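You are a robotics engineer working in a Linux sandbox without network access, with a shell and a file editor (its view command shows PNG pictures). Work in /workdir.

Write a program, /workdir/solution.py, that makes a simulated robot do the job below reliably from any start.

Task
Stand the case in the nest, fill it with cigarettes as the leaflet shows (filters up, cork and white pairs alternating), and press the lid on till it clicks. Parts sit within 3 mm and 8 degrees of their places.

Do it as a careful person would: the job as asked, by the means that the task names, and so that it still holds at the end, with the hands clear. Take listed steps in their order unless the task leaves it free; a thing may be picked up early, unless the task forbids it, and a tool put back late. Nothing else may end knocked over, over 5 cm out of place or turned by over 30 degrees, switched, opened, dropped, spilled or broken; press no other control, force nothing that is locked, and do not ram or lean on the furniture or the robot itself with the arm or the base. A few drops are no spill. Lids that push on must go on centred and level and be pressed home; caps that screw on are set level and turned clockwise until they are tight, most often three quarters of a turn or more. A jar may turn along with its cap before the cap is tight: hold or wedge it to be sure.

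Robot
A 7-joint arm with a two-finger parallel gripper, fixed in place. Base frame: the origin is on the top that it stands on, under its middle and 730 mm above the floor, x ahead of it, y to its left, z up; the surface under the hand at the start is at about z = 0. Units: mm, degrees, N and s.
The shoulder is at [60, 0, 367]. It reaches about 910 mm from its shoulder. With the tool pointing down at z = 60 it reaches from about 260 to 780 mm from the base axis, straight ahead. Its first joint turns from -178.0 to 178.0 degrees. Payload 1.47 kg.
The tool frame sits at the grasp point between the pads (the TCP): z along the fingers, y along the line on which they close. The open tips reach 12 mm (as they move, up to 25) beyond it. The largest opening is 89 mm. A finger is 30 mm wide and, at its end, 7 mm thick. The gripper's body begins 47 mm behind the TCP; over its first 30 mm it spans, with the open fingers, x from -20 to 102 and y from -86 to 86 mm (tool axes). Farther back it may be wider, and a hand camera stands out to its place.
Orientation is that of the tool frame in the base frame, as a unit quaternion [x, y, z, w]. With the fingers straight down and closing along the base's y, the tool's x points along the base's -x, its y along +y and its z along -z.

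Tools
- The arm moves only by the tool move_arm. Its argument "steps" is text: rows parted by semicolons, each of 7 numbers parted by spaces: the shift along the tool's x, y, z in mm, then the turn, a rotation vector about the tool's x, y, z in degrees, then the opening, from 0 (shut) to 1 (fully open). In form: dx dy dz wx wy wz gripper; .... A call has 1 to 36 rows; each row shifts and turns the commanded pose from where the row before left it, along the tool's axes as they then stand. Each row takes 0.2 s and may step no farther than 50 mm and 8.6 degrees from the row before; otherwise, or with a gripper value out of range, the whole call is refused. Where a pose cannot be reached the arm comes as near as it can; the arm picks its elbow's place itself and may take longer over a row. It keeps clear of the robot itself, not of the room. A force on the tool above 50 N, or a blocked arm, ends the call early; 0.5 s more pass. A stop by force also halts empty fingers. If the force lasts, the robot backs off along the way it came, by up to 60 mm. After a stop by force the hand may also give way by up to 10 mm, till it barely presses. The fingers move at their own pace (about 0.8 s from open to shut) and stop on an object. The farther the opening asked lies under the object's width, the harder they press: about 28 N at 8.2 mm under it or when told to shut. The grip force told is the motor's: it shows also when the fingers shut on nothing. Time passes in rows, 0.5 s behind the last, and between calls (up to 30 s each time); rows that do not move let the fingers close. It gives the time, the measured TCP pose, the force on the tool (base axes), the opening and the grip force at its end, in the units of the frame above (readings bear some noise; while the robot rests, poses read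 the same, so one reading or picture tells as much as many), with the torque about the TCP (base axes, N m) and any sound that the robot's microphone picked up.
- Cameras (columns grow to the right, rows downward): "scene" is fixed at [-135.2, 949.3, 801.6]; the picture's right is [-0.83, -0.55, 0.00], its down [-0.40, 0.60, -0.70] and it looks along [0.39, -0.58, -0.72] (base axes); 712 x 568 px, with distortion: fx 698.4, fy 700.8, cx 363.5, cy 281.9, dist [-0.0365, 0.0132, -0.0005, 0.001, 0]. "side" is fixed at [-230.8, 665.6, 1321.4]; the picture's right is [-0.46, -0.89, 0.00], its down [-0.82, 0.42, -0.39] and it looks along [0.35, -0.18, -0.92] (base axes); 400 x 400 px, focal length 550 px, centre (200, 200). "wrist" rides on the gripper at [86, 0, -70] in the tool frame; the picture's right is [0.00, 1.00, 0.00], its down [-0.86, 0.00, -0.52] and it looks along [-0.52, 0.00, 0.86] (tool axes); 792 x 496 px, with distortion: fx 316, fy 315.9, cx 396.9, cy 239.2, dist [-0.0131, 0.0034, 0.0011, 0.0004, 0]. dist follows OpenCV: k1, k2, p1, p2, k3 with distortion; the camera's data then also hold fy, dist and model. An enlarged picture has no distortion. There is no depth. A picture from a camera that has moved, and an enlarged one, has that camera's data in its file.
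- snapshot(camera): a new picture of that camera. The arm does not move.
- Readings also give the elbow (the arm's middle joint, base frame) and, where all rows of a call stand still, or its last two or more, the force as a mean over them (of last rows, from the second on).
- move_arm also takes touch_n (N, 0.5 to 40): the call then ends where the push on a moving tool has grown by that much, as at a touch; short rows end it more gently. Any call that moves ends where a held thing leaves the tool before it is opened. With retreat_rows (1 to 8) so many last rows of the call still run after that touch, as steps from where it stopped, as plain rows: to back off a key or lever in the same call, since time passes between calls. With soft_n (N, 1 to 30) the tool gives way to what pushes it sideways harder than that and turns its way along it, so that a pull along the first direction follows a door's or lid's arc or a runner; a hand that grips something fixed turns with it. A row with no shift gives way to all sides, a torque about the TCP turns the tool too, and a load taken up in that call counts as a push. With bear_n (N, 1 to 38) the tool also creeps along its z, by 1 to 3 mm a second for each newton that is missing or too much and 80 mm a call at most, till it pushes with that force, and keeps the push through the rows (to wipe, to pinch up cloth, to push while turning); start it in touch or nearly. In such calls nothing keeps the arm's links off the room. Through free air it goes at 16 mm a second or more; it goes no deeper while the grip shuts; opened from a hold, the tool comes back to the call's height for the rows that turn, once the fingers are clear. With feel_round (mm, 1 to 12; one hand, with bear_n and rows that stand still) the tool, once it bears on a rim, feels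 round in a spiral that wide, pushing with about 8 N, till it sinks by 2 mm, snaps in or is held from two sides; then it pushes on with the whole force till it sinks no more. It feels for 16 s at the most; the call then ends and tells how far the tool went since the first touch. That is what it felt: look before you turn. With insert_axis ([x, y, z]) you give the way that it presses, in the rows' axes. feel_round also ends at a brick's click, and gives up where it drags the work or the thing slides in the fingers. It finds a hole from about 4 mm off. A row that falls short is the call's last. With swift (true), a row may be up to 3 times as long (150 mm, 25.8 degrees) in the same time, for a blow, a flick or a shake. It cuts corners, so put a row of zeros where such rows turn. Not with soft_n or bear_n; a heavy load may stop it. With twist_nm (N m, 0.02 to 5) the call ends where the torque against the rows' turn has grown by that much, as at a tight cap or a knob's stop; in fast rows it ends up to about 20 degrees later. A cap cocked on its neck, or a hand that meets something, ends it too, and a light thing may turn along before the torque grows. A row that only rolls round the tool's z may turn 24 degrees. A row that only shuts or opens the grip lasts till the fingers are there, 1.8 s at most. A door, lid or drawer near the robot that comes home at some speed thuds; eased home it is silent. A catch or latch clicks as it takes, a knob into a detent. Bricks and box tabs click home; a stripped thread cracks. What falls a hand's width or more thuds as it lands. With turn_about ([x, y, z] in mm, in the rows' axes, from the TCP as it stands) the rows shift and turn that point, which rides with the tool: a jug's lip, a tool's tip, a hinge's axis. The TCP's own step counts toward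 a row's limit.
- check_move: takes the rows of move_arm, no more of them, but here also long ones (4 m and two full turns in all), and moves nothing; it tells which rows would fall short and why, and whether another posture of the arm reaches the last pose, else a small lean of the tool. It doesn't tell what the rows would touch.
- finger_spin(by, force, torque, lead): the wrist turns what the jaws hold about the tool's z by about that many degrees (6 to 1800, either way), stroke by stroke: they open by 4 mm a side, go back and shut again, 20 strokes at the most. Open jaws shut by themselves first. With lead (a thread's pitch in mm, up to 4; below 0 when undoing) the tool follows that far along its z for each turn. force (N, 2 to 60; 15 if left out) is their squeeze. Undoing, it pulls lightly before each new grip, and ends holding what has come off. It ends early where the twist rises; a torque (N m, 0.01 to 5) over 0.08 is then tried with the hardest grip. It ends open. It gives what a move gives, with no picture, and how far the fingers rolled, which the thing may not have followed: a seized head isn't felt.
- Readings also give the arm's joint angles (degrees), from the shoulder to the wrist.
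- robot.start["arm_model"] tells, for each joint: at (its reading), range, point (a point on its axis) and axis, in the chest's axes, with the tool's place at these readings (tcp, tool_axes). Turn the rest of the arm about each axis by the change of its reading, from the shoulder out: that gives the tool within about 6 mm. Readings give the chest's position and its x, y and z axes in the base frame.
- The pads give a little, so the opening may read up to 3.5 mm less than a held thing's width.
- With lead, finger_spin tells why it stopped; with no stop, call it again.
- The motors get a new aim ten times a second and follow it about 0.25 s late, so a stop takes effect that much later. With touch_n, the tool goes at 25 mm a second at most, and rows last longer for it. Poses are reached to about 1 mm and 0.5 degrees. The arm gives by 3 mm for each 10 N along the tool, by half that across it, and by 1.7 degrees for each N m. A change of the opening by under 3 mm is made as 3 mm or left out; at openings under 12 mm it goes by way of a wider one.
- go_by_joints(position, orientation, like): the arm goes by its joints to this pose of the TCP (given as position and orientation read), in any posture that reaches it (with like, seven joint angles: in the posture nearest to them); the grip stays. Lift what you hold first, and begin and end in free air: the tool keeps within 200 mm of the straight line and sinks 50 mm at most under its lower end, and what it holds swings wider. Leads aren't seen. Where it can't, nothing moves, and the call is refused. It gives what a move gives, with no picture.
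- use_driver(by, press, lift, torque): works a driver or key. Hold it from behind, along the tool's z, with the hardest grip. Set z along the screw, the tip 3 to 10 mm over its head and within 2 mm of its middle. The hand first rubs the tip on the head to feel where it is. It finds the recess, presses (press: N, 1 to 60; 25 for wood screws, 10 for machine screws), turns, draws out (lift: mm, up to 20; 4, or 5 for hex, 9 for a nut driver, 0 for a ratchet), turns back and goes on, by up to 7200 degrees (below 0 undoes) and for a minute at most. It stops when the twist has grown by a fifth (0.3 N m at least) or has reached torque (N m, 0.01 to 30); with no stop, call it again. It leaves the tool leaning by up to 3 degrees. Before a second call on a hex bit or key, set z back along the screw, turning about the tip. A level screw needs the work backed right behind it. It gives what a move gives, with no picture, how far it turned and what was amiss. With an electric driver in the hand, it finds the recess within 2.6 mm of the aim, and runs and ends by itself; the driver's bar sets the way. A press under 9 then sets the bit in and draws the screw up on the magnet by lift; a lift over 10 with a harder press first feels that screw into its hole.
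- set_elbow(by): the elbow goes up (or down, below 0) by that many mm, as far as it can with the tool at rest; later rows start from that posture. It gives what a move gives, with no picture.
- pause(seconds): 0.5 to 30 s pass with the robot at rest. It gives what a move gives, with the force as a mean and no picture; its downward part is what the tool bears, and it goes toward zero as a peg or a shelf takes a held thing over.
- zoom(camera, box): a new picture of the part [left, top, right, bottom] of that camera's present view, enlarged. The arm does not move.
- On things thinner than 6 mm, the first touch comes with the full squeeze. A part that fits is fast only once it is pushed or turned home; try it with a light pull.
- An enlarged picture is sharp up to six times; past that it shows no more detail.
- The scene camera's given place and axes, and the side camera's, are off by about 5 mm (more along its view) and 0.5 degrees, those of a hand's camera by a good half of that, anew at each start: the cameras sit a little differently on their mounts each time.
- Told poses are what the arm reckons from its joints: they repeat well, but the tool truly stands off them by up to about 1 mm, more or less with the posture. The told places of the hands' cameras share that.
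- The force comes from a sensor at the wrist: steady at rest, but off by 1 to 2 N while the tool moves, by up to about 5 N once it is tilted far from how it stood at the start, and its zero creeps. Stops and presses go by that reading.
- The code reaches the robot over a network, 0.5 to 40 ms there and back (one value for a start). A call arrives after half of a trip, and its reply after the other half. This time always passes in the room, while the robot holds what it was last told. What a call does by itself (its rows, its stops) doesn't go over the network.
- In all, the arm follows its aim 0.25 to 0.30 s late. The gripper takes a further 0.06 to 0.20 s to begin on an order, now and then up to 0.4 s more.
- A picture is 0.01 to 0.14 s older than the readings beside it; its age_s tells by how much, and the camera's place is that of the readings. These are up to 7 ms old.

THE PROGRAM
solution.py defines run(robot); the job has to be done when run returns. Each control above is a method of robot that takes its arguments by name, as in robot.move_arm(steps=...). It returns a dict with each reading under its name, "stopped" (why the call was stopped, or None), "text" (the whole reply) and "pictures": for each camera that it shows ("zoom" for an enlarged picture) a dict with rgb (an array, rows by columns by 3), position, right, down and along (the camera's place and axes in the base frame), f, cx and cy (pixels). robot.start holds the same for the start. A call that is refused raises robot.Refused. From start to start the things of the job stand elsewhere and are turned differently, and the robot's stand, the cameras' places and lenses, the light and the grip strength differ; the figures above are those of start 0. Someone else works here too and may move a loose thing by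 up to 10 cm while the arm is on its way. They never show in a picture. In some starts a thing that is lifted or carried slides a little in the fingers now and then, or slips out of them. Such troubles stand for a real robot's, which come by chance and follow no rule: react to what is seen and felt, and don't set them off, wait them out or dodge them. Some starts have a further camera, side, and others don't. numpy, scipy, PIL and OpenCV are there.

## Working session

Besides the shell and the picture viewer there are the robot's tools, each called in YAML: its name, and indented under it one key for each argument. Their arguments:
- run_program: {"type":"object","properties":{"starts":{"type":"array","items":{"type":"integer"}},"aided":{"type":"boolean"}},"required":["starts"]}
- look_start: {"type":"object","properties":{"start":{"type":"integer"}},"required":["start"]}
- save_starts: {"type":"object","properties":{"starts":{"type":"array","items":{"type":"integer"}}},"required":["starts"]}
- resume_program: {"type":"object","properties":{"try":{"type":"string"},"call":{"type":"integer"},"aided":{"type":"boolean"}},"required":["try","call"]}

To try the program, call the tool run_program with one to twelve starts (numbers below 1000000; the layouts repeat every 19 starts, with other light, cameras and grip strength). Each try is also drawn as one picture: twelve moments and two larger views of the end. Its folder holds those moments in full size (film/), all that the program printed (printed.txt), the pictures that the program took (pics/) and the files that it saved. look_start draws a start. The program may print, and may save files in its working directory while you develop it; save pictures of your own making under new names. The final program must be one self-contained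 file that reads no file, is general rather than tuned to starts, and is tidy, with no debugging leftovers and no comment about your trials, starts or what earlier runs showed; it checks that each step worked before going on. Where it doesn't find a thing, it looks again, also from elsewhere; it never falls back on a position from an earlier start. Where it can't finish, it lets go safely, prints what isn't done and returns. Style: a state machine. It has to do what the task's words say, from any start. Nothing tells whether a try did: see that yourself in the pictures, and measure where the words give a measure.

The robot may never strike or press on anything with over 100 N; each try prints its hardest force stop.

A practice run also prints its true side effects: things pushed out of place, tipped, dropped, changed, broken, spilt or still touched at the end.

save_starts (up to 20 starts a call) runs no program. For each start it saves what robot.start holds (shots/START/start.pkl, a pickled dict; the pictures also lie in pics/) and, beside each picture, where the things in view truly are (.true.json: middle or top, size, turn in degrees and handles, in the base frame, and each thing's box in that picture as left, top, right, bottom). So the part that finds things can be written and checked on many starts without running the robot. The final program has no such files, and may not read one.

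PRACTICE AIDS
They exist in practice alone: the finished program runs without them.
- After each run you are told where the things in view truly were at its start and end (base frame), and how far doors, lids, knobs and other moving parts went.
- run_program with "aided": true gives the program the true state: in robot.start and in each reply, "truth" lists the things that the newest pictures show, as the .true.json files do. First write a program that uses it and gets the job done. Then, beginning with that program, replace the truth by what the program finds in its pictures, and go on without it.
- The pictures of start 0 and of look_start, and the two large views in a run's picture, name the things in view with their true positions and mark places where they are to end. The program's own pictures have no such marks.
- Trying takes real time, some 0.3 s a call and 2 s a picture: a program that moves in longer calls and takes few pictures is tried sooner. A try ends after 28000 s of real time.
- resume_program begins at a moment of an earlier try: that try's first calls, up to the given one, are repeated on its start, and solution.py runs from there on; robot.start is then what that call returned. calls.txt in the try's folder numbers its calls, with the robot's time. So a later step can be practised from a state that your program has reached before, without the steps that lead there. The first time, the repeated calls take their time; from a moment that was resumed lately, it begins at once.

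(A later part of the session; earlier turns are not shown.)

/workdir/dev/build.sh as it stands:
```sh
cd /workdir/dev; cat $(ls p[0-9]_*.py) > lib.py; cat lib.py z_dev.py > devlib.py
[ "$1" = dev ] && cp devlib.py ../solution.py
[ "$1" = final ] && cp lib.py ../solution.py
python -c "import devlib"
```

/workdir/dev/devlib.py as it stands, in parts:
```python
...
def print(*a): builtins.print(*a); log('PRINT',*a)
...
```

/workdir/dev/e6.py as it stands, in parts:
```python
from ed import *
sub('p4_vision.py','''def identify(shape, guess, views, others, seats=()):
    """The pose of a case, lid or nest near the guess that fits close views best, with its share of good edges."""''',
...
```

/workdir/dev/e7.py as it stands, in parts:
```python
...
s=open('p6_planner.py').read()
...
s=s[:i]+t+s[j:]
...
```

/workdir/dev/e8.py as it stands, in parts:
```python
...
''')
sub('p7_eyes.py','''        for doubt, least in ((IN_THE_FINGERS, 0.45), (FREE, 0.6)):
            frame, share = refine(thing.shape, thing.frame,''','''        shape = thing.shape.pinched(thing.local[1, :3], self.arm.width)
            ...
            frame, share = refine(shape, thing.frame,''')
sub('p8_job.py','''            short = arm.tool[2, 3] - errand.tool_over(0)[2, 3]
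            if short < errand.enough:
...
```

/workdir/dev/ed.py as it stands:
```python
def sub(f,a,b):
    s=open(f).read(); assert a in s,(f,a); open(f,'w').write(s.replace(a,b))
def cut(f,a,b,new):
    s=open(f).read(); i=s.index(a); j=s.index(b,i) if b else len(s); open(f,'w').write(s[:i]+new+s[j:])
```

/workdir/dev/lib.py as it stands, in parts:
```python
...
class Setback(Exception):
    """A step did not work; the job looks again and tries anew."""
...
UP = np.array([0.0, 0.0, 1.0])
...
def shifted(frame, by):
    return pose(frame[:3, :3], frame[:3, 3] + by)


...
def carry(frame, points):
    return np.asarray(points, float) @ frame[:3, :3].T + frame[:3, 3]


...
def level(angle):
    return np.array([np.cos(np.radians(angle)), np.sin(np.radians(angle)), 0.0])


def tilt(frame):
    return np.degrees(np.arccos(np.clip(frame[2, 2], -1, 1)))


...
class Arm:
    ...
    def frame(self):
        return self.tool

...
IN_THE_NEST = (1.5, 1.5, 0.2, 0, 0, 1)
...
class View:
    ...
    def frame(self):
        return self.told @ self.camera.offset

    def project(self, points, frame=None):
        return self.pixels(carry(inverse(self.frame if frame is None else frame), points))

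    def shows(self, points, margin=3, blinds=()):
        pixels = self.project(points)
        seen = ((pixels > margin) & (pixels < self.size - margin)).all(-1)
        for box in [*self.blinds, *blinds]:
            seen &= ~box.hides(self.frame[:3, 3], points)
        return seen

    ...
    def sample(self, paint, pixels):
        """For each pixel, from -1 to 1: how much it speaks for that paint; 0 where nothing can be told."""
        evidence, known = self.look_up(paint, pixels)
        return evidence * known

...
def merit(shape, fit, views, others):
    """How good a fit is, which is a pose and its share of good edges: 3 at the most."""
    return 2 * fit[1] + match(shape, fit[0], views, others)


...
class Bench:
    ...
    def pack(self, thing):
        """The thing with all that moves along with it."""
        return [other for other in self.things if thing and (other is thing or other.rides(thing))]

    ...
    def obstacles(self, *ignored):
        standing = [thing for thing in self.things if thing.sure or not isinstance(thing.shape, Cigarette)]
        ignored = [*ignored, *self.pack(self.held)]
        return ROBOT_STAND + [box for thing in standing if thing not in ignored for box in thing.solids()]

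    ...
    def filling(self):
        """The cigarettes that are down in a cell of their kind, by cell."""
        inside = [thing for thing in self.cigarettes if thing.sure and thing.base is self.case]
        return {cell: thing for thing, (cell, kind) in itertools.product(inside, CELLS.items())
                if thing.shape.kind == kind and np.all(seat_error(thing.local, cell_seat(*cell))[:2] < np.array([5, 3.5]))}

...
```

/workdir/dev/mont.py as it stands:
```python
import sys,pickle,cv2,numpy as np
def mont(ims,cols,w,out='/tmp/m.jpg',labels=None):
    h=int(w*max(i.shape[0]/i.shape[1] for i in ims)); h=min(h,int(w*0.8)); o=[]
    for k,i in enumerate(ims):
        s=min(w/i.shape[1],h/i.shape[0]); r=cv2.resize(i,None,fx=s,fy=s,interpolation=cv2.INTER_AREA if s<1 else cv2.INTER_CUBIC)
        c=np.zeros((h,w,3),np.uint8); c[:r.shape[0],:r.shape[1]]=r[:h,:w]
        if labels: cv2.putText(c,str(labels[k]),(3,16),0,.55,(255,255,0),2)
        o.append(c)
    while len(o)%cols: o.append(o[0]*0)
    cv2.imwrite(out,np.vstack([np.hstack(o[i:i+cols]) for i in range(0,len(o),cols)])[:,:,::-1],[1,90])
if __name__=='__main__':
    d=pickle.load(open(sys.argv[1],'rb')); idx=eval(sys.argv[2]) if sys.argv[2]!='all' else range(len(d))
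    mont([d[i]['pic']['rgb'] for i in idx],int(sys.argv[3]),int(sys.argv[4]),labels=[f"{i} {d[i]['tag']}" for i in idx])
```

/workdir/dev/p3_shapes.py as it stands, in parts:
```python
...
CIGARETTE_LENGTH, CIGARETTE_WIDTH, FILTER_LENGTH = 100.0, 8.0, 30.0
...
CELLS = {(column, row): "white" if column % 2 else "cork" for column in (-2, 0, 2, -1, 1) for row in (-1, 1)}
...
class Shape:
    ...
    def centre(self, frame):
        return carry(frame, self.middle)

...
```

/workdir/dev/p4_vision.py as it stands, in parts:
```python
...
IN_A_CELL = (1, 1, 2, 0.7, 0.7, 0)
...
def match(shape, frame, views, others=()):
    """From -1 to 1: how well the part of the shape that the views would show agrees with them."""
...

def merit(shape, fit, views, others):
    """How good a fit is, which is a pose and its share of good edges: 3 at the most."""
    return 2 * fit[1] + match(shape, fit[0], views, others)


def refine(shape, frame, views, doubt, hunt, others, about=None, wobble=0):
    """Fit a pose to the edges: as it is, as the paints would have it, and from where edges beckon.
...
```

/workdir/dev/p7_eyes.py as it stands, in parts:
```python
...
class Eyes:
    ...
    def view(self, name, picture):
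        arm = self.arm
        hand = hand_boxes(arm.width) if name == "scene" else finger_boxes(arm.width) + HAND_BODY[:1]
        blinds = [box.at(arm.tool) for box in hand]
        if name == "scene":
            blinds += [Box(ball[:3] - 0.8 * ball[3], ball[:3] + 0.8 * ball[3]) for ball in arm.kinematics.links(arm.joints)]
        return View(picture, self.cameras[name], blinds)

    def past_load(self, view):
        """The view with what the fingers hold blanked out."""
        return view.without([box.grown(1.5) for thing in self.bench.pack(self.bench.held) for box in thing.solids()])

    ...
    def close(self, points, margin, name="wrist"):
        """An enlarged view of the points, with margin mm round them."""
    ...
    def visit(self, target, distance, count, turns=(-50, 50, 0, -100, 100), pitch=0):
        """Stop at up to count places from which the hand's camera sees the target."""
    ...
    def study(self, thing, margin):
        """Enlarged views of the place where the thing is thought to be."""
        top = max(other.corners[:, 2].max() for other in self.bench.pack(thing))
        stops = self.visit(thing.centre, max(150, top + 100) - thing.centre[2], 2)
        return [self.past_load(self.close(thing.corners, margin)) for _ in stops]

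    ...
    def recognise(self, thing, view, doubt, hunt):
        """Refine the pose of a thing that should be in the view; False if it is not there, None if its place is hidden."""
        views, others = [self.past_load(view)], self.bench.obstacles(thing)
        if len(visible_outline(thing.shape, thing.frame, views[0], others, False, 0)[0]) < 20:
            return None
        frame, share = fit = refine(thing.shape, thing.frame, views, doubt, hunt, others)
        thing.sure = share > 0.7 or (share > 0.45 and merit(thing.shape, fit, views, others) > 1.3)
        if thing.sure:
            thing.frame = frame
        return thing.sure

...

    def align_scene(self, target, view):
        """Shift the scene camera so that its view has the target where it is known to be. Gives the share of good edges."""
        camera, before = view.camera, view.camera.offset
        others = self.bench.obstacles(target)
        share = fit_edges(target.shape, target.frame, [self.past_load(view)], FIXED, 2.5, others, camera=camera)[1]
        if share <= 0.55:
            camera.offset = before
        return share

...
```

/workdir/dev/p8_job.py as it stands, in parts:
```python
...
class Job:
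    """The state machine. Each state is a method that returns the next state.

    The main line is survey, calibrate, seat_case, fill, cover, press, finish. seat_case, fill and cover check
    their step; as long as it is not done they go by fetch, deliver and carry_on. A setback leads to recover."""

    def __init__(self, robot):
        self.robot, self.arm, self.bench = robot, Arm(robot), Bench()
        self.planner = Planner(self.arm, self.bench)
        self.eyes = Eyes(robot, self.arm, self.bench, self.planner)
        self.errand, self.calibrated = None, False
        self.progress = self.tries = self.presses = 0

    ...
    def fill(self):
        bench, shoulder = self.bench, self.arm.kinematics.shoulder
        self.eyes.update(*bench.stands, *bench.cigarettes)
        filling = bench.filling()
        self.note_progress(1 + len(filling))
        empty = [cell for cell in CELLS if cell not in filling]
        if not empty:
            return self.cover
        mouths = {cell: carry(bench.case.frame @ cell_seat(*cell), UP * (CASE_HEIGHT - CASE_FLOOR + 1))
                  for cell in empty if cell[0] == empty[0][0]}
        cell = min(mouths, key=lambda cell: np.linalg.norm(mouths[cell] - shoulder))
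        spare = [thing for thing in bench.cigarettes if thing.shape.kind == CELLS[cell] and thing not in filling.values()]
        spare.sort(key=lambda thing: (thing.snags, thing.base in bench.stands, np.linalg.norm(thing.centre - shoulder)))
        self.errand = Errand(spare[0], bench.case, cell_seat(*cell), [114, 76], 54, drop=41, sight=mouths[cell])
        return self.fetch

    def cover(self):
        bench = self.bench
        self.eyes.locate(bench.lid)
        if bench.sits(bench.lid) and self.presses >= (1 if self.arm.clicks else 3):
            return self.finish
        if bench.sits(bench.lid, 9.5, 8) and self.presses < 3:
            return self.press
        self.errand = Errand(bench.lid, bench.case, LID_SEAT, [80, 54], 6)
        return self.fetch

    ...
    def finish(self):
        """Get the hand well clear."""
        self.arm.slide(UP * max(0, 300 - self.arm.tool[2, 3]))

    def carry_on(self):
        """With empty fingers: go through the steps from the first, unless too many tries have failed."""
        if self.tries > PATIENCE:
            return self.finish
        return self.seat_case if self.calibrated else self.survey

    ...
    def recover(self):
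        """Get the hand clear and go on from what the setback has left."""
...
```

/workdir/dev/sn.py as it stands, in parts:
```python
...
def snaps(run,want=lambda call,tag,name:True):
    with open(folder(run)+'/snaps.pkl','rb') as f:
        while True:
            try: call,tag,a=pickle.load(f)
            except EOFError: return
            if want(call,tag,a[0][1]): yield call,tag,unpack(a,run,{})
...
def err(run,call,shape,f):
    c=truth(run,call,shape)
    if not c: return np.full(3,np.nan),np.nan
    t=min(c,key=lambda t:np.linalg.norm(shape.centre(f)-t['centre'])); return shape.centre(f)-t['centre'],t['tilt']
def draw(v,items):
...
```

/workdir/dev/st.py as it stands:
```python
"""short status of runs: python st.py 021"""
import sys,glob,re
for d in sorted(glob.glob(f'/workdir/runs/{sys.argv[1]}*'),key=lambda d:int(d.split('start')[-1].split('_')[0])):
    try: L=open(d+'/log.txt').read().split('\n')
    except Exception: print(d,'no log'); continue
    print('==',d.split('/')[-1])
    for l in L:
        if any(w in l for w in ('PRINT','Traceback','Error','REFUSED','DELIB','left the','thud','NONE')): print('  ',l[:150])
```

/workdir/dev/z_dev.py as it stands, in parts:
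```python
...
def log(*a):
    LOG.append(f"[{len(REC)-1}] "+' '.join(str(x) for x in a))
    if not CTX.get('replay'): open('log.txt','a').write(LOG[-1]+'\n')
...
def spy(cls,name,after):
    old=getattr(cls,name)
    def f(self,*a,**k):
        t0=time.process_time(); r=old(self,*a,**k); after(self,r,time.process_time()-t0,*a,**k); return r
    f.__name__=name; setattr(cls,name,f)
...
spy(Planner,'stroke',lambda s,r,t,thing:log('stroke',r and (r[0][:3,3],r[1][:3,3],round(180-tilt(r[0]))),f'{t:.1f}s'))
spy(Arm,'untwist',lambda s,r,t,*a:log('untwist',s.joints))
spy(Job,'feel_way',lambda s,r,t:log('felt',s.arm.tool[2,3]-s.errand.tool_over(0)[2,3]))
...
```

```bash
cd /workdir/dev; python st.py 024 | cut -c1-150; awk '/PRINT deliver: the thing/{c++; if(c==1)f=NR} {a[NR]=$0} END{for(i=f-3;i<f+48;i++) print a[i]}' ../runs/024_start90/log.txt | cut -c1-140
```

```text
== 024_start76
   [268] choose lid 2 NONE 1.6s
   [268] choose lid 36 NONE 3.7s
   [311] PRINT Done: the case is filled and shut.
== 024_start77
   [309] PRINT Done: the case is filled and shut.
== 024_start78
   [301] PRINT Done: the case is filled and shut.
== 024_start79
   [176]   REPLY move_arm stopped in row 10: the held thing left the tool [234.5, 347.8, 253.4] | None [0.3, -0.7, -0.5] 4.0
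   [177] PRINT deliver: the thing slipped out of the fingers
   [292] choose lid 2 NONE 0.2s
   [292] choose lid 36 NONE 0.0s
   [350] PRINT Done: the case is filled and shut.
== 024_start80
   [272]   REPLY move_arm stopped in row 24: the held thing left the tool [288.3, 343.6, 190.9] | None [0.3, 0.2, 1.6] 63.2
   [273] PRINT deliver: the thing slipped out of the fingers
   [318] PRINT Done: the case is filled and shut.
== 024_start89
   [304] PRINT Done: the case is filled and shut.
== 024_start90
   [116]   REPLY move_arm stopped in row 10: the held thing left the tool [316.2, 424.9, 238.9] | thud [-0.5, -0.2, 0.2] 5.2
   [117] PRINT deliver: the thing slipped out of the fingers
   [129] PRINT fetch: the fingers missed the cork cigarette
   [174] choose cork cigarette 24 NONE 0.2s
   [174] choose cork cigarette 36 NONE 0.2s
   [220]   REPLY move_arm stopped in row 12: the held thing left the tool [307.3, 406.5, 275.7] | thud [-0.3, -0.1, 0.1] 5.5
   [221] PRINT deliver: the thing slipped out of the fingers
   [258] choose cork cigarette 24 NONE 0.2s
   [258] choose cork cigarette 48 NONE 0.2s
   [418] choose lid 2 NONE 0.9s
   [418] choose lid 36 NONE 0.8s
   [470] PRINT Done: the case is filled and shut.
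== 024_start91
   [261] choose lid 2 NONE 0.2s
   [261] choose lid 36 NONE 0.0s
   [261] choose lid 36 NONE 0.2s
   [261] choose lid 36 NONE 0.0s
   [333] PRINT deliver: the case is not where it was seen
   [380] PRINT recover: the case is not to be found
   [483] PRINT Done: the case is filled and shut.
[111] racked cork cigarette [224.9 673.8  61. ] tilt 0.1 moved [-0.7 -1.3 -0. ] 0.1deg q0.96 m0.67 
[114] grip True 7.6
[116]   REPLY move_arm stopped in row 10: the held thing left the tool [316.2, 424.9, 238.9] | thud [-0.5, -0.2, 0.2] 5.2
[117] PRINT deliver: the thing slipped out of the fingers
[122] idstick cork cigarette [323.7 432.9  66.1] tilt 4.9 moved [ 5.2  4.1 16.1] 5.1deg q0.46 m0.49 
[122] idstick cork cigarette [320.2 420.9  66.3] tilt 1.0 moved [ 1.3 -0.5 -2.8] 6.6deg q0.67 m0.49 
[122] idstick cork cigarette [312.6 411.   67.7] tilt 0.9 moved [ 1.2 -0.3 -1.4] 5.8deg q0.57 m0.45 
[122] idstick cork cigarette [311.1 419.1  78.8] tilt 17.9 moved [-1.1  1.8  3.2] 4.8deg q0.47 m0.27 
[122] choose cork cigarette 24 w8/24 skew 0 lean 1/0 head 75/54 to [321.6 403.8  60.1] 0.1s
[124] confirm cork cigarette [321.4 425.4  66.1] tilt 6.7 moved [ 1.2  4.6 -0.3] 5.9deg q0.53 m0.52 
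[127] grip False 4.8
[129] PRINT fetch: the fingers missed the cork cigarette
[134] idstick cork cigarette [319.7 425.1  64.4] tilt 5.7 moved [-1.6 -0.4 -1.6] 6.8deg q0.70 m-0.02 
[134] idstick cork cigarette [321.5 402.6  67.2] tilt 1.0 moved [-0.1 -1.2 -2. ] 6.7deg q0.57 m0.25 
[134] idstick cork cigarette [312.5 410.1  65.5] tilt 1.9 moved [ 1.1 -1.1 -3.6] 6.7deg q0.64 m0.17 
[134] idstick cork cigarette [327.3 419.8  42. ] tilt 15.5 moved [-1.8 -4.8 -7.1] 8.0deg q0.66 m0.47 
[138] identify case [316.5 407.2  50.6] tilt 0.5 moved [-0.  -0.3 -0.6] 0.5deg q0.79 m0.82 
[143] suggest cork cigarette [272. 440.  84.] [294. 475.  90.] [294. 361.  44.] 5.7s 
[147] idstick cork cigarette [283.7 438.7  86.8] tilt 92.9 moved [11.6 -1.6  2.4] 19.7deg q0.25 m0.04 
[147] idstick cork cigarette [326.7 430.   64.7] tilt 6.5 moved [ 0.5 -1.  -3.8] 6.5deg q0.53 m0.15 
[147] idstick cork cigarette [316.8 408.4  65.9] tilt 18.7 moved [-4.7  5.1 -2.6] 19.5deg q0.36 m0.19 
[147] idstick cork cigarette [265.  449.3 102.8] tilt 111.7 moved [ 0.1 -1.   0.4] 4.4deg q0.29 m0.30 
[151] idstick cork cigarette [293.2 474.4  90.1] tilt 130.7 moved [-1.3 -0.6  0.4] 6.0deg q0.23 m0.03 
[151] idstick cork cigarette [328.3 432.3  66.4] tilt 7.4 moved [ 2.1  1.3 -2.2] 8.3deg q0.54 m0.16 
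[151] idstick cork cigarette [318.3 421.9  65.2] tilt 4.2 moved [-0.5  1.1 -3.3] 7.9deg q0.57 m0.25 
[151] idstick cork cigarette [285.2 440.4 106.9] tilt 90.1 moved [-0.1  1.9 -0.2] 5.0deg q0.53 m0.22 
[155] idstick cork cigarette [292.9 351.4  38.9] tilt 138.8 moved [-1.2 -9.8 -4.7] 12.2deg q0.29 m0.29 
[155] idstick cork cigarette [320.4 403.   65.4] tilt 0.8 moved [-1.1 -0.2 -3.2] 3.5deg q0.66 m0.17 
[155] idstick cork cigarette [310.7 409.7  66.1] tilt 1.4 moved [-0.6 -1.  -2.5] 1.6deg q0.62 m0.13 
[155] idstick cork cigarette [321.1 388.2  35.6] tilt 65.5 moved [-0.6 -1.6  0.5] 5.2deg q0.53 m0.50 
[167] untwist [ 63.2   6.6  -1.9 110.1   0.   63.5 -52.3]
[170] suggest cork cigarette [-55. 648.   5.] [478. -17.   7.] [401.  38.  49.] [388.   8.  39.] 20.2s 
[174] idstick cork cigarette [-56.  647.8   4. ] tilt 90.0 moved [-0.7  0.2 -1.1] 2.7deg q0.96 m0.99 
[174] idstick cork cigarette [-56.  647.8   4. ] tilt 90.0 moved [ 0.7 -0.1 -4.6] 5.5deg q0.92 m0.99 
[174] choose cork cigarette 24 NONE 0.2s
[174] choose cork cigarette 36 NONE 0.2s
[174] choose cork cigarette 216 w8/24 skew 0 lean 0/0 head 58/85 to [104.2 529.8   4.2] 0.6s
[176] confirm cork cigarette [-56.2 648.4   4.5] tilt 89.9 moved [-0.1  0.7  0.5] 0.1deg q0.98 m0.96 
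[179] grip True 7.9
[183]   held(1) cork cigarette [ 99.8 479.4  45.8] tilt 90.6 moved [-0.5 -0.5  1.3] 0.8deg q0.89 m0.64 
[185]   REPLY move_arm stopped in row 15: touch [98.5, 461.8, 25.7] | None [-0.2, -0.1, 0.6] 7.6
[186] lowered cork cigarette [103.8 530.4   5.4] [-0.2 -0.1  0.7]
[192] idstick cork cigarette [100.5 480.4   4. ] tilt 90.0 moved [ 0.8 -0.1 -1.4] 0.1deg q0.93 m0.98 
[192] idstick cork cigarette [100.5 480.5   4. ] tilt 90.0 moved [ 0.4  1.  -2.8] 7.1deg q0.88 m0.98 
[192] choose cork cigarette 24 w8/24 skew 0 lean 35/55 head 85/129 to [321.5 403.2  59.6] 0.6s
[194] confirm cork cigarette [100.3 480.5   3.9] tilt 90.1 moved [-0.2  0.  -0.1] 0.1deg q0.86 m1.00 
[197] grip True 7.6
[201]   target case [315.  407.3  50.3] tilt 0.0 moved [-1.4  0.3 -0.3] 0.1deg q0.75 m0.88 
[202]   scene case q0.98
[202]   held(2) cork cigarette [321.1 403.6 182.6] tilt 1.8 moved [-0.9  0.4 -0.3] 2.1deg q0.94 m0.63 
[205]   target case [315.4 407.3  50.4] tilt 0.0 moved [ 0.4 -0.   0.1] 0.2deg q0.76 m1.00 
```

```bash
cd /workdir/dev; grep -h "incell" ../runs/02[0-4]*/log.txt | sed -E 's/.*incell (\w+) .*q([0-9.]+) m([-0-9.]+).*/\1 \2 \3/' > /tmp/ic.txt; python - <<'E'
import numpy as np
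L=[l.split() for l in open('/tmp/ic.txt')]
for k in('cork','white'):
    a=np.array([[float(x[1]),float(x[2])] for x in L if x[0]==k]); print(k,len(a),np.percentile(a,[0,1,3,10,50],axis=0).T.round(2).tolist(),np.sort(2*a[:,0]+a[:,1])[:8].round(2))
E
cat > v3.py <<'E'
import sys
from sn import *
from mont import mont
ims=[]
for i,(call,tag,a) in enumerate(snaps(sys.argv[1],lambda c,t,n:c==int(sys.argv[2]) and t=='idstick')):
    if i in eval(sys.argv[3]): ims+=[draw(v,[(a[0],a[-1][0])]) for v in a[2]]
mont(ims,2,700)
E
python v3.py 024_start90 122 '[1]'
```

```text
cork 237 [[0.5, 0.64, 0.76, 0.85, 0.96], [0.33, 0.41, 0.47, 0.54, 0.77]] [1.65 1.67 1.73 1.79 1.9  2.1  2.1  2.11]
white 149 [[0.8, 0.82, 0.84, 0.9, 0.97], [-0.2, 0.26, 0.33, 0.37, 0.58]] [1.46 2.06 2.1  2.13 2.15 2.16 2.17 2.19]
```

View /tmp/m.jpg

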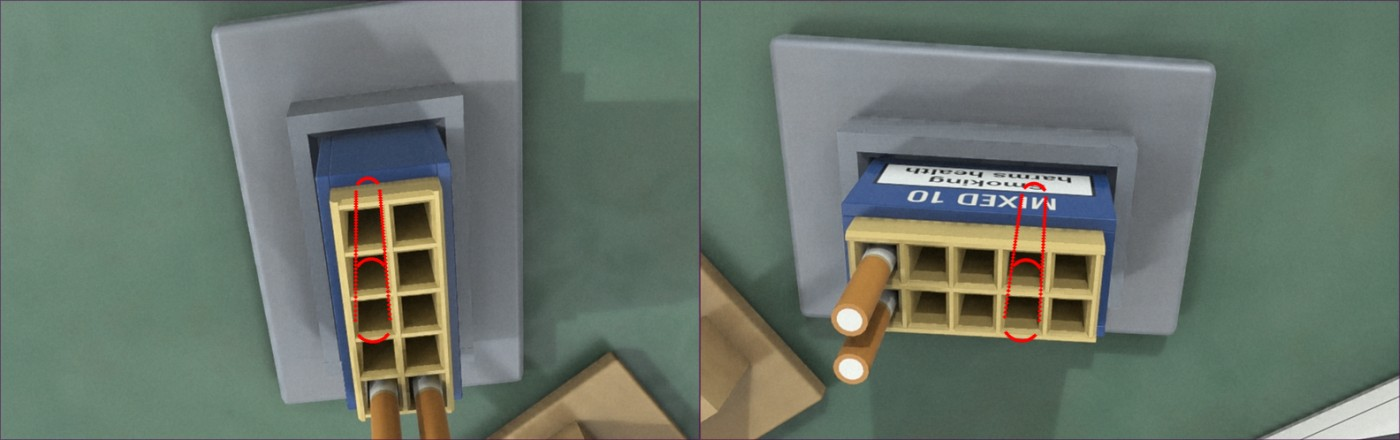

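```bash
cd /workdir/dev; cat > t_end.py <<'E'
import glob,sys,collections
from sn import *
def end(frame,views,others,paint):
    spots=carry(frame,[UP*CIGARETTE_LENGTH+level(a)*r for a in range(0,360,45) for r in (0.8,1.6)]); out=[]
    for v in views:
        ray=v.frame[:3,3]-spots[0]
        if ray@frame[:3,2]>0.35*np.linalg.norm(ray) and v.shows(spots,blinds=others).all(): out.append(v.sample(paint,v.project(spots)).mean())
    return np.mean(out) if out else np.nan
S=collections.defaultdict(list); odd=[]
for d in sorted(glob.glob('/workdir/runs/02[234]_*'))[int(sys.argv[1])::2]:
    run=d.split('/')[-1]
    for call,tag,a in snaps(run,lambda c,t,n:t in('incell','idstick') or (t=='racked' and c%3==0)):
        shape=a[0]; views=a[2]; f,q=a[-1]; others=a[3] if tag=='idstick' else a[5]
        e=end(f,views,others,'paper'); w=end(f,views,others,'whiteness')
        if tag=='idstick':
            if q>.6 and merit(shape,(f,q),views,others)>1.7 and not np.isnan(e): odd.append(f'{run[2:3]}/{run[9:]}:{call} {shape.kind[0]} t{tilt(f):.0f} q{q:.2f} e{e:.1f} d{np.linalg.norm(err(run,call,shape,f)[0]):.0f}')
        else:
            S[tag,shape.kind].append((e,w))
            if e<.3 or q<.7: odd.append(f'{run[2:3]}/{run[9:]}:{call} {tag} {shape.kind[0]} q{q:.2f} e{e:.1f} w{w:.1f}')
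for k,v in S.items(): v=np.array(v); print(k,len(v),np.isnan(v[:,0]).sum(),np.nanpercentile(v,[0,3,10,50],axis=0).T.round(2).tolist())
print(' | '.join(odd))
E
(python t_end.py 0 > /tmp/a.txt & python t_end.py 1 > /tmp/b.txt; wait; cat /tmp/a.txt /tmp/b.txt)
```

```text
('incell', 'cork') 72 4 [[0.73, 0.75, 0.85, 1.0], [0.54, 0.54, 0.56, 0.63]]
('racked', 'cork') 36 0 [[1.0, 1.0, 1.0, 1.0], [0.52, 0.55, 0.57, 0.63]]
('racked', 'white') 23 0 [[1.0, 1.0, 1.0, 1.0], [0.48, 0.51, 0.54, 0.57]]
('incell', 'white') 48 1 [[1.0, 1.0, 1.0, 1.0], [0.53, 0.55, 0.57, 0.63]]
2/54:131 c t0 q0.79 e1.0 d2 | 2/54:131 c t0 q0.94 e1.0 d2 | 2/54:142 c t0 q0.79 e1.0 d1 | 2/54:142 c t0 q0.96 e1.0 d1 | 2/54:142 c t0 q0.76 e0.8 d3 | 2/56:87 c t63 q0.66 e-1.0 d31 | 2/58:98 c t0 q0.71 e0.8 d3 | 2/58:98 c t0 q0.94 e1.0 d1 | 2/58:98 c t0 q0.85 e1.0 d2 | 2/58:163 c t0 q0.68 e-1.0 d13 | 2/58:163 c t1 q0.84 e1.0 d1 | 2/58:163 c t1 q0.77 e1.0 d1 | 2/60:98 c t0 q0.91 e1.0 d0 | 2/60:109 c t0 q0.70 e1.0 d1 | 2/60:109 c t0 q0.88 e1.0 d1 | 2/60:184 c t58 q0.75 e0.8 d1 | 2/60:233 w t2 q0.81 e1.0 d26 | 2/60:242 w t28 q0.65 e0.9 d3 | 2/60:242 w t3 q0.62 e1.0 d50 | 3/62:120 c t0 q0.85 e1.0 d1 | 3/62:120 c t0 q0.97 e1.0 d2 | 3/62:120 c t0 q0.90 e1.0 d1 | 3/64:112 c t0 q0.77 e1.0 d1 | 3/64:112 c t0 q0.94 e1.0 d1 | 3/66:196 c t0 q0.70 e-1.0 d12 | 3/66:196 c t0 q0.91 e1.0 d1 | 3/68:256 w t0 q0.86 e1.0 d1 | 3/68:256 w t0 q0.98 e1.0 d1 | 3/68:256 w t0 q0.90 e1.0 d1 | 4/90:122 c t1 q0.67 e-1.0 dnan | 4/90:134 c t15 q0.66 e-1.0 dnan | 4/90:235 c t1 q0.73 e1.0 dnan | 4/90:239 c t2 q0.73 e1.0 dnan | 4/90:239 c t5 q0.62 e0.2 dnan
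('incell', 'cork') 68 5 [[0.62, 0.8, 1.0, 1.0], [0.47, 0.49, 0.49, 0.65]]
('incell', 'white') 44 2 [[1.0, 1.0, 1.0, 1.0], [0.49, 0.49, 0.53, 0.63]]
('racked', 'cork') 23 0 [[1.0, 1.0, 1.0, 1.0], [0.49, 0.49, 0.55, 0.62]]
('racked', 'white') 20 0 [[1.0, 1.0, 1.0, 1.0], [0.48, 0.48, 0.49, 0.59]]
2/55:116 c t0 q0.77 e1.0 d1 | 2/55:116 c t0 q0.95 e1.0 d1 | 2/55:116 c t0 q0.80 e1.0 d1 | 2/55:223 c t0 q0.81 e1.0 d1 | 2/55:253 c t3 q0.63 e0.5 d5 | 2/57:79 c t0 q0.69 e-1.0 d12 | 2/57:79 c t0 q0.96 e1.0 d1 | 2/57:79 c t0 q0.83 e1.0 d1 | 2/57:146 c t1 q0.90 e1.0 d1 | 2/57:171 c t2 q0.82 e1.0 d3 | 2/57:171 c t2 q0.82 e1.0 d5 | 2/59:137 c t0 q0.69 e-1.0 d24 | 2/59:211 c t2 q0.72 e0.7 d5 | 2/59:211 c t0 q0.97 e1.0 d2 | 2/59:240 w t0 q0.79 e1.0 d1 | 2/59:240 w t0 q0.96 e1.0 d1 | 2/61:250 w t0 q0.78 e1.0 d2 | 2/61:250 w t0 q0.97 e1.0 d2 | 2/61:250 w t0 q0.84 e1.0 d2 | 3/63:82 c t1 q0.65 e-1.0 d14 | 3/63:82 c t1 q0.92 e1.0 d1 | 3/69:132 c t1 q0.80 e1.0 d2 | 3/69:132 c t2 q0.77 e0.9 d1 | 4/79:182 c t2 q0.69 e-1.0 dnan | 4/79:182 c t4 q0.72 e1.0 dnan | 4/79:182 c t8 q0.65 e-0.1 dnan
```

```bash
cd /workdir/dev; grep -h "target\|confirm\|racked\|incell" ../runs/02[0-4]*/log.txt | sed -E 's/.*\] +(\w+) (\w+) .*q([0-9.]+) m([-0-9.]+).*/\1 \2 \3 \4/' | awk '$3>0.7 && 2*$3+$4<1.5' | head; cat > e9.py <<'E'
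from ed import *
sub('p4_vision.py','''def merit(shape, fit, views, others):
    """How good a fit is, which is a pose and its share of good edges: 3 at the most."""
    return 2 * fit[1] + match(shape, fit[0], views, others)
''','''def filter_end(frame, views, others):
    """From -1 to 1: whether the end of a cigarette's filter is white, as it has to be; 0 if no view shows it."""
    spots = carry(frame, [UP * CIGARETTE_LENGTH + level(angle) * 1.2 for angle in range(0, 360, 45)])
    rays = [view.frame[:3, 3] - spots[0] for view in views]
    evidence = [view.sample("paper", view.project(spots)).mean() for view, ray in zip(views, rays)
                if ray @ frame[:3, 2] > 0.35 * np.linalg.norm(ray) and view.shows(spots, blinds=others).all()]
    return max(evidence, default=0)


def merit(shape, fit, views, others):
    """How good a fit is, which is a pose and its share of good edges: 3 at the most."""
    flaw = min(0, filter_end(fit[0], views, others)) if isinstance(shape, Cigarette) else 0
    return 2 * fit[1] + match(shape, fit[0], views, others) + flaw
''')
sub('p7_eyes.py','thing.sure = share > 0.7 or (share > 0.45 and merit(thing.shape, fit, views, others) > 1.3)','thing.sure = share > 0.45 and merit(thing.shape, fit, views, others) > 1.3')
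sub('p7_eyes.py','''    def align_scene(''','''    def inspect_filling(self):
        """Look at the open case from two sides, and doubt each cigarette that is missed in its cell. True if none is."""
        bench = self.bench
        corners = np.vstack([thing.corners[1::2] for thing in bench.pack(bench.case)])
        views = [self.close(corners, 10) for _ in self.visit(corners.mean(0), 110, 2)]
        for thing in bench.filling().values():
            fits = (refine(thing.shape, thing.frame, [view], IN_A_CELL, 2, bench.obstacles(thing)) + (view,) for view in views)
            thing.sure = any(filter_end(frame, [view], bench.obstacles(thing)) > 0.3 for frame, _, view in fits)
        return len(bench.filling()) == len(CELLS)

    def align_scene(''')
E
python e9.py; sh build.sh
```

```text
incell white 0.83 -0.20
```

```bash
cd /workdir/dev; cat > e10.py <<'E'
from ed import *
cut('p7_eyes.py','    def inspect_filling','    def align_scene','''    def inspect(self):
        """Look at the case from two sides, and doubt each cigarette whose filter's end is missed over its cell."""
        bench, views = self.bench, self.study(self.bench.case, 12)
        bench.case.sure = any(self.recognise(bench.case, view, IN_THE_NEST, 2.5) for view in views)
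        if not bench.case.sure:
            raise Setback("the case is not where it was seen")
        for thing in bench.filling().values():
            others = bench.obstacles(thing)
            swayed = [shifted(thing.frame, shift) for shift in itertools.product((-2, 0, 2), (-2, 0, 2), (0,))]
            thing.sure = any(min(filter_end(frame, [view], others) for view in views) >= 0 for frame in swayed)

''')
sub('p7_eyes.py','''        top = max(other.corners[:, 2].max() for other in self.bench.pack(thing))
        stops = self.visit(thing.centre, max(150, top + 100) - thing.centre[2], 2)
        return [self.past_load(self.close(thing.corners, margin)) for _ in stops]''','''        corners = np.vstack([other.corners for other in self.bench.pack(thing)])
        stops = self.visit(thing.centre, max(150, corners[:, 2].max() + 100) - thing.centre[2], 2)
        return [self.past_load(self.close(corners, margin)) for _ in stops]''')
sub('p8_job.py','''        if not empty:
            return self.cover
''','''        if not empty:
            return self.cover if self.errand.thing is bench.lid else self.inspect
''')
sub('p8_job.py','''    def cover(self):''','''    def inspect(self):
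        """Before the lid hides them: see that all cigarettes stand in their cells with their filters up."""
        self.eyes.inspect()
        if len(self.bench.filling()) < len(CELLS):
            raise Setback("a cell lacks its cigarette")
        return self.cover

    def cover(self):''')
sub('p8_job.py','''    The main line is survey, calibrate, seat_case, fill, cover, press, finish. seat_case, fill and cover check
    their step; as long as it is not done they go by fetch, deliver and carry_on. A setback leads to recover."""''','''    The main line is survey, calibrate, seat_case, fill, inspect, cover, press, finish. seat_case, fill and cover
    check their step; as long as it is not done they go by fetch, deliver (or shove) and carry_on.
    A setback leads to recover, and from there to park or put_down if the held thing cannot be delivered."""''')
sub('z_dev.py',"spy(Arm,'untwist'","spy(Eyes,'inspect',lambda s,r,t:log('inspect',len(s.bench.filling()),f'{t:.1f}s'))\nspy(Arm,'untwist'")
E
python e10.py; sh build.sh dev
```

```text
(no output)
```

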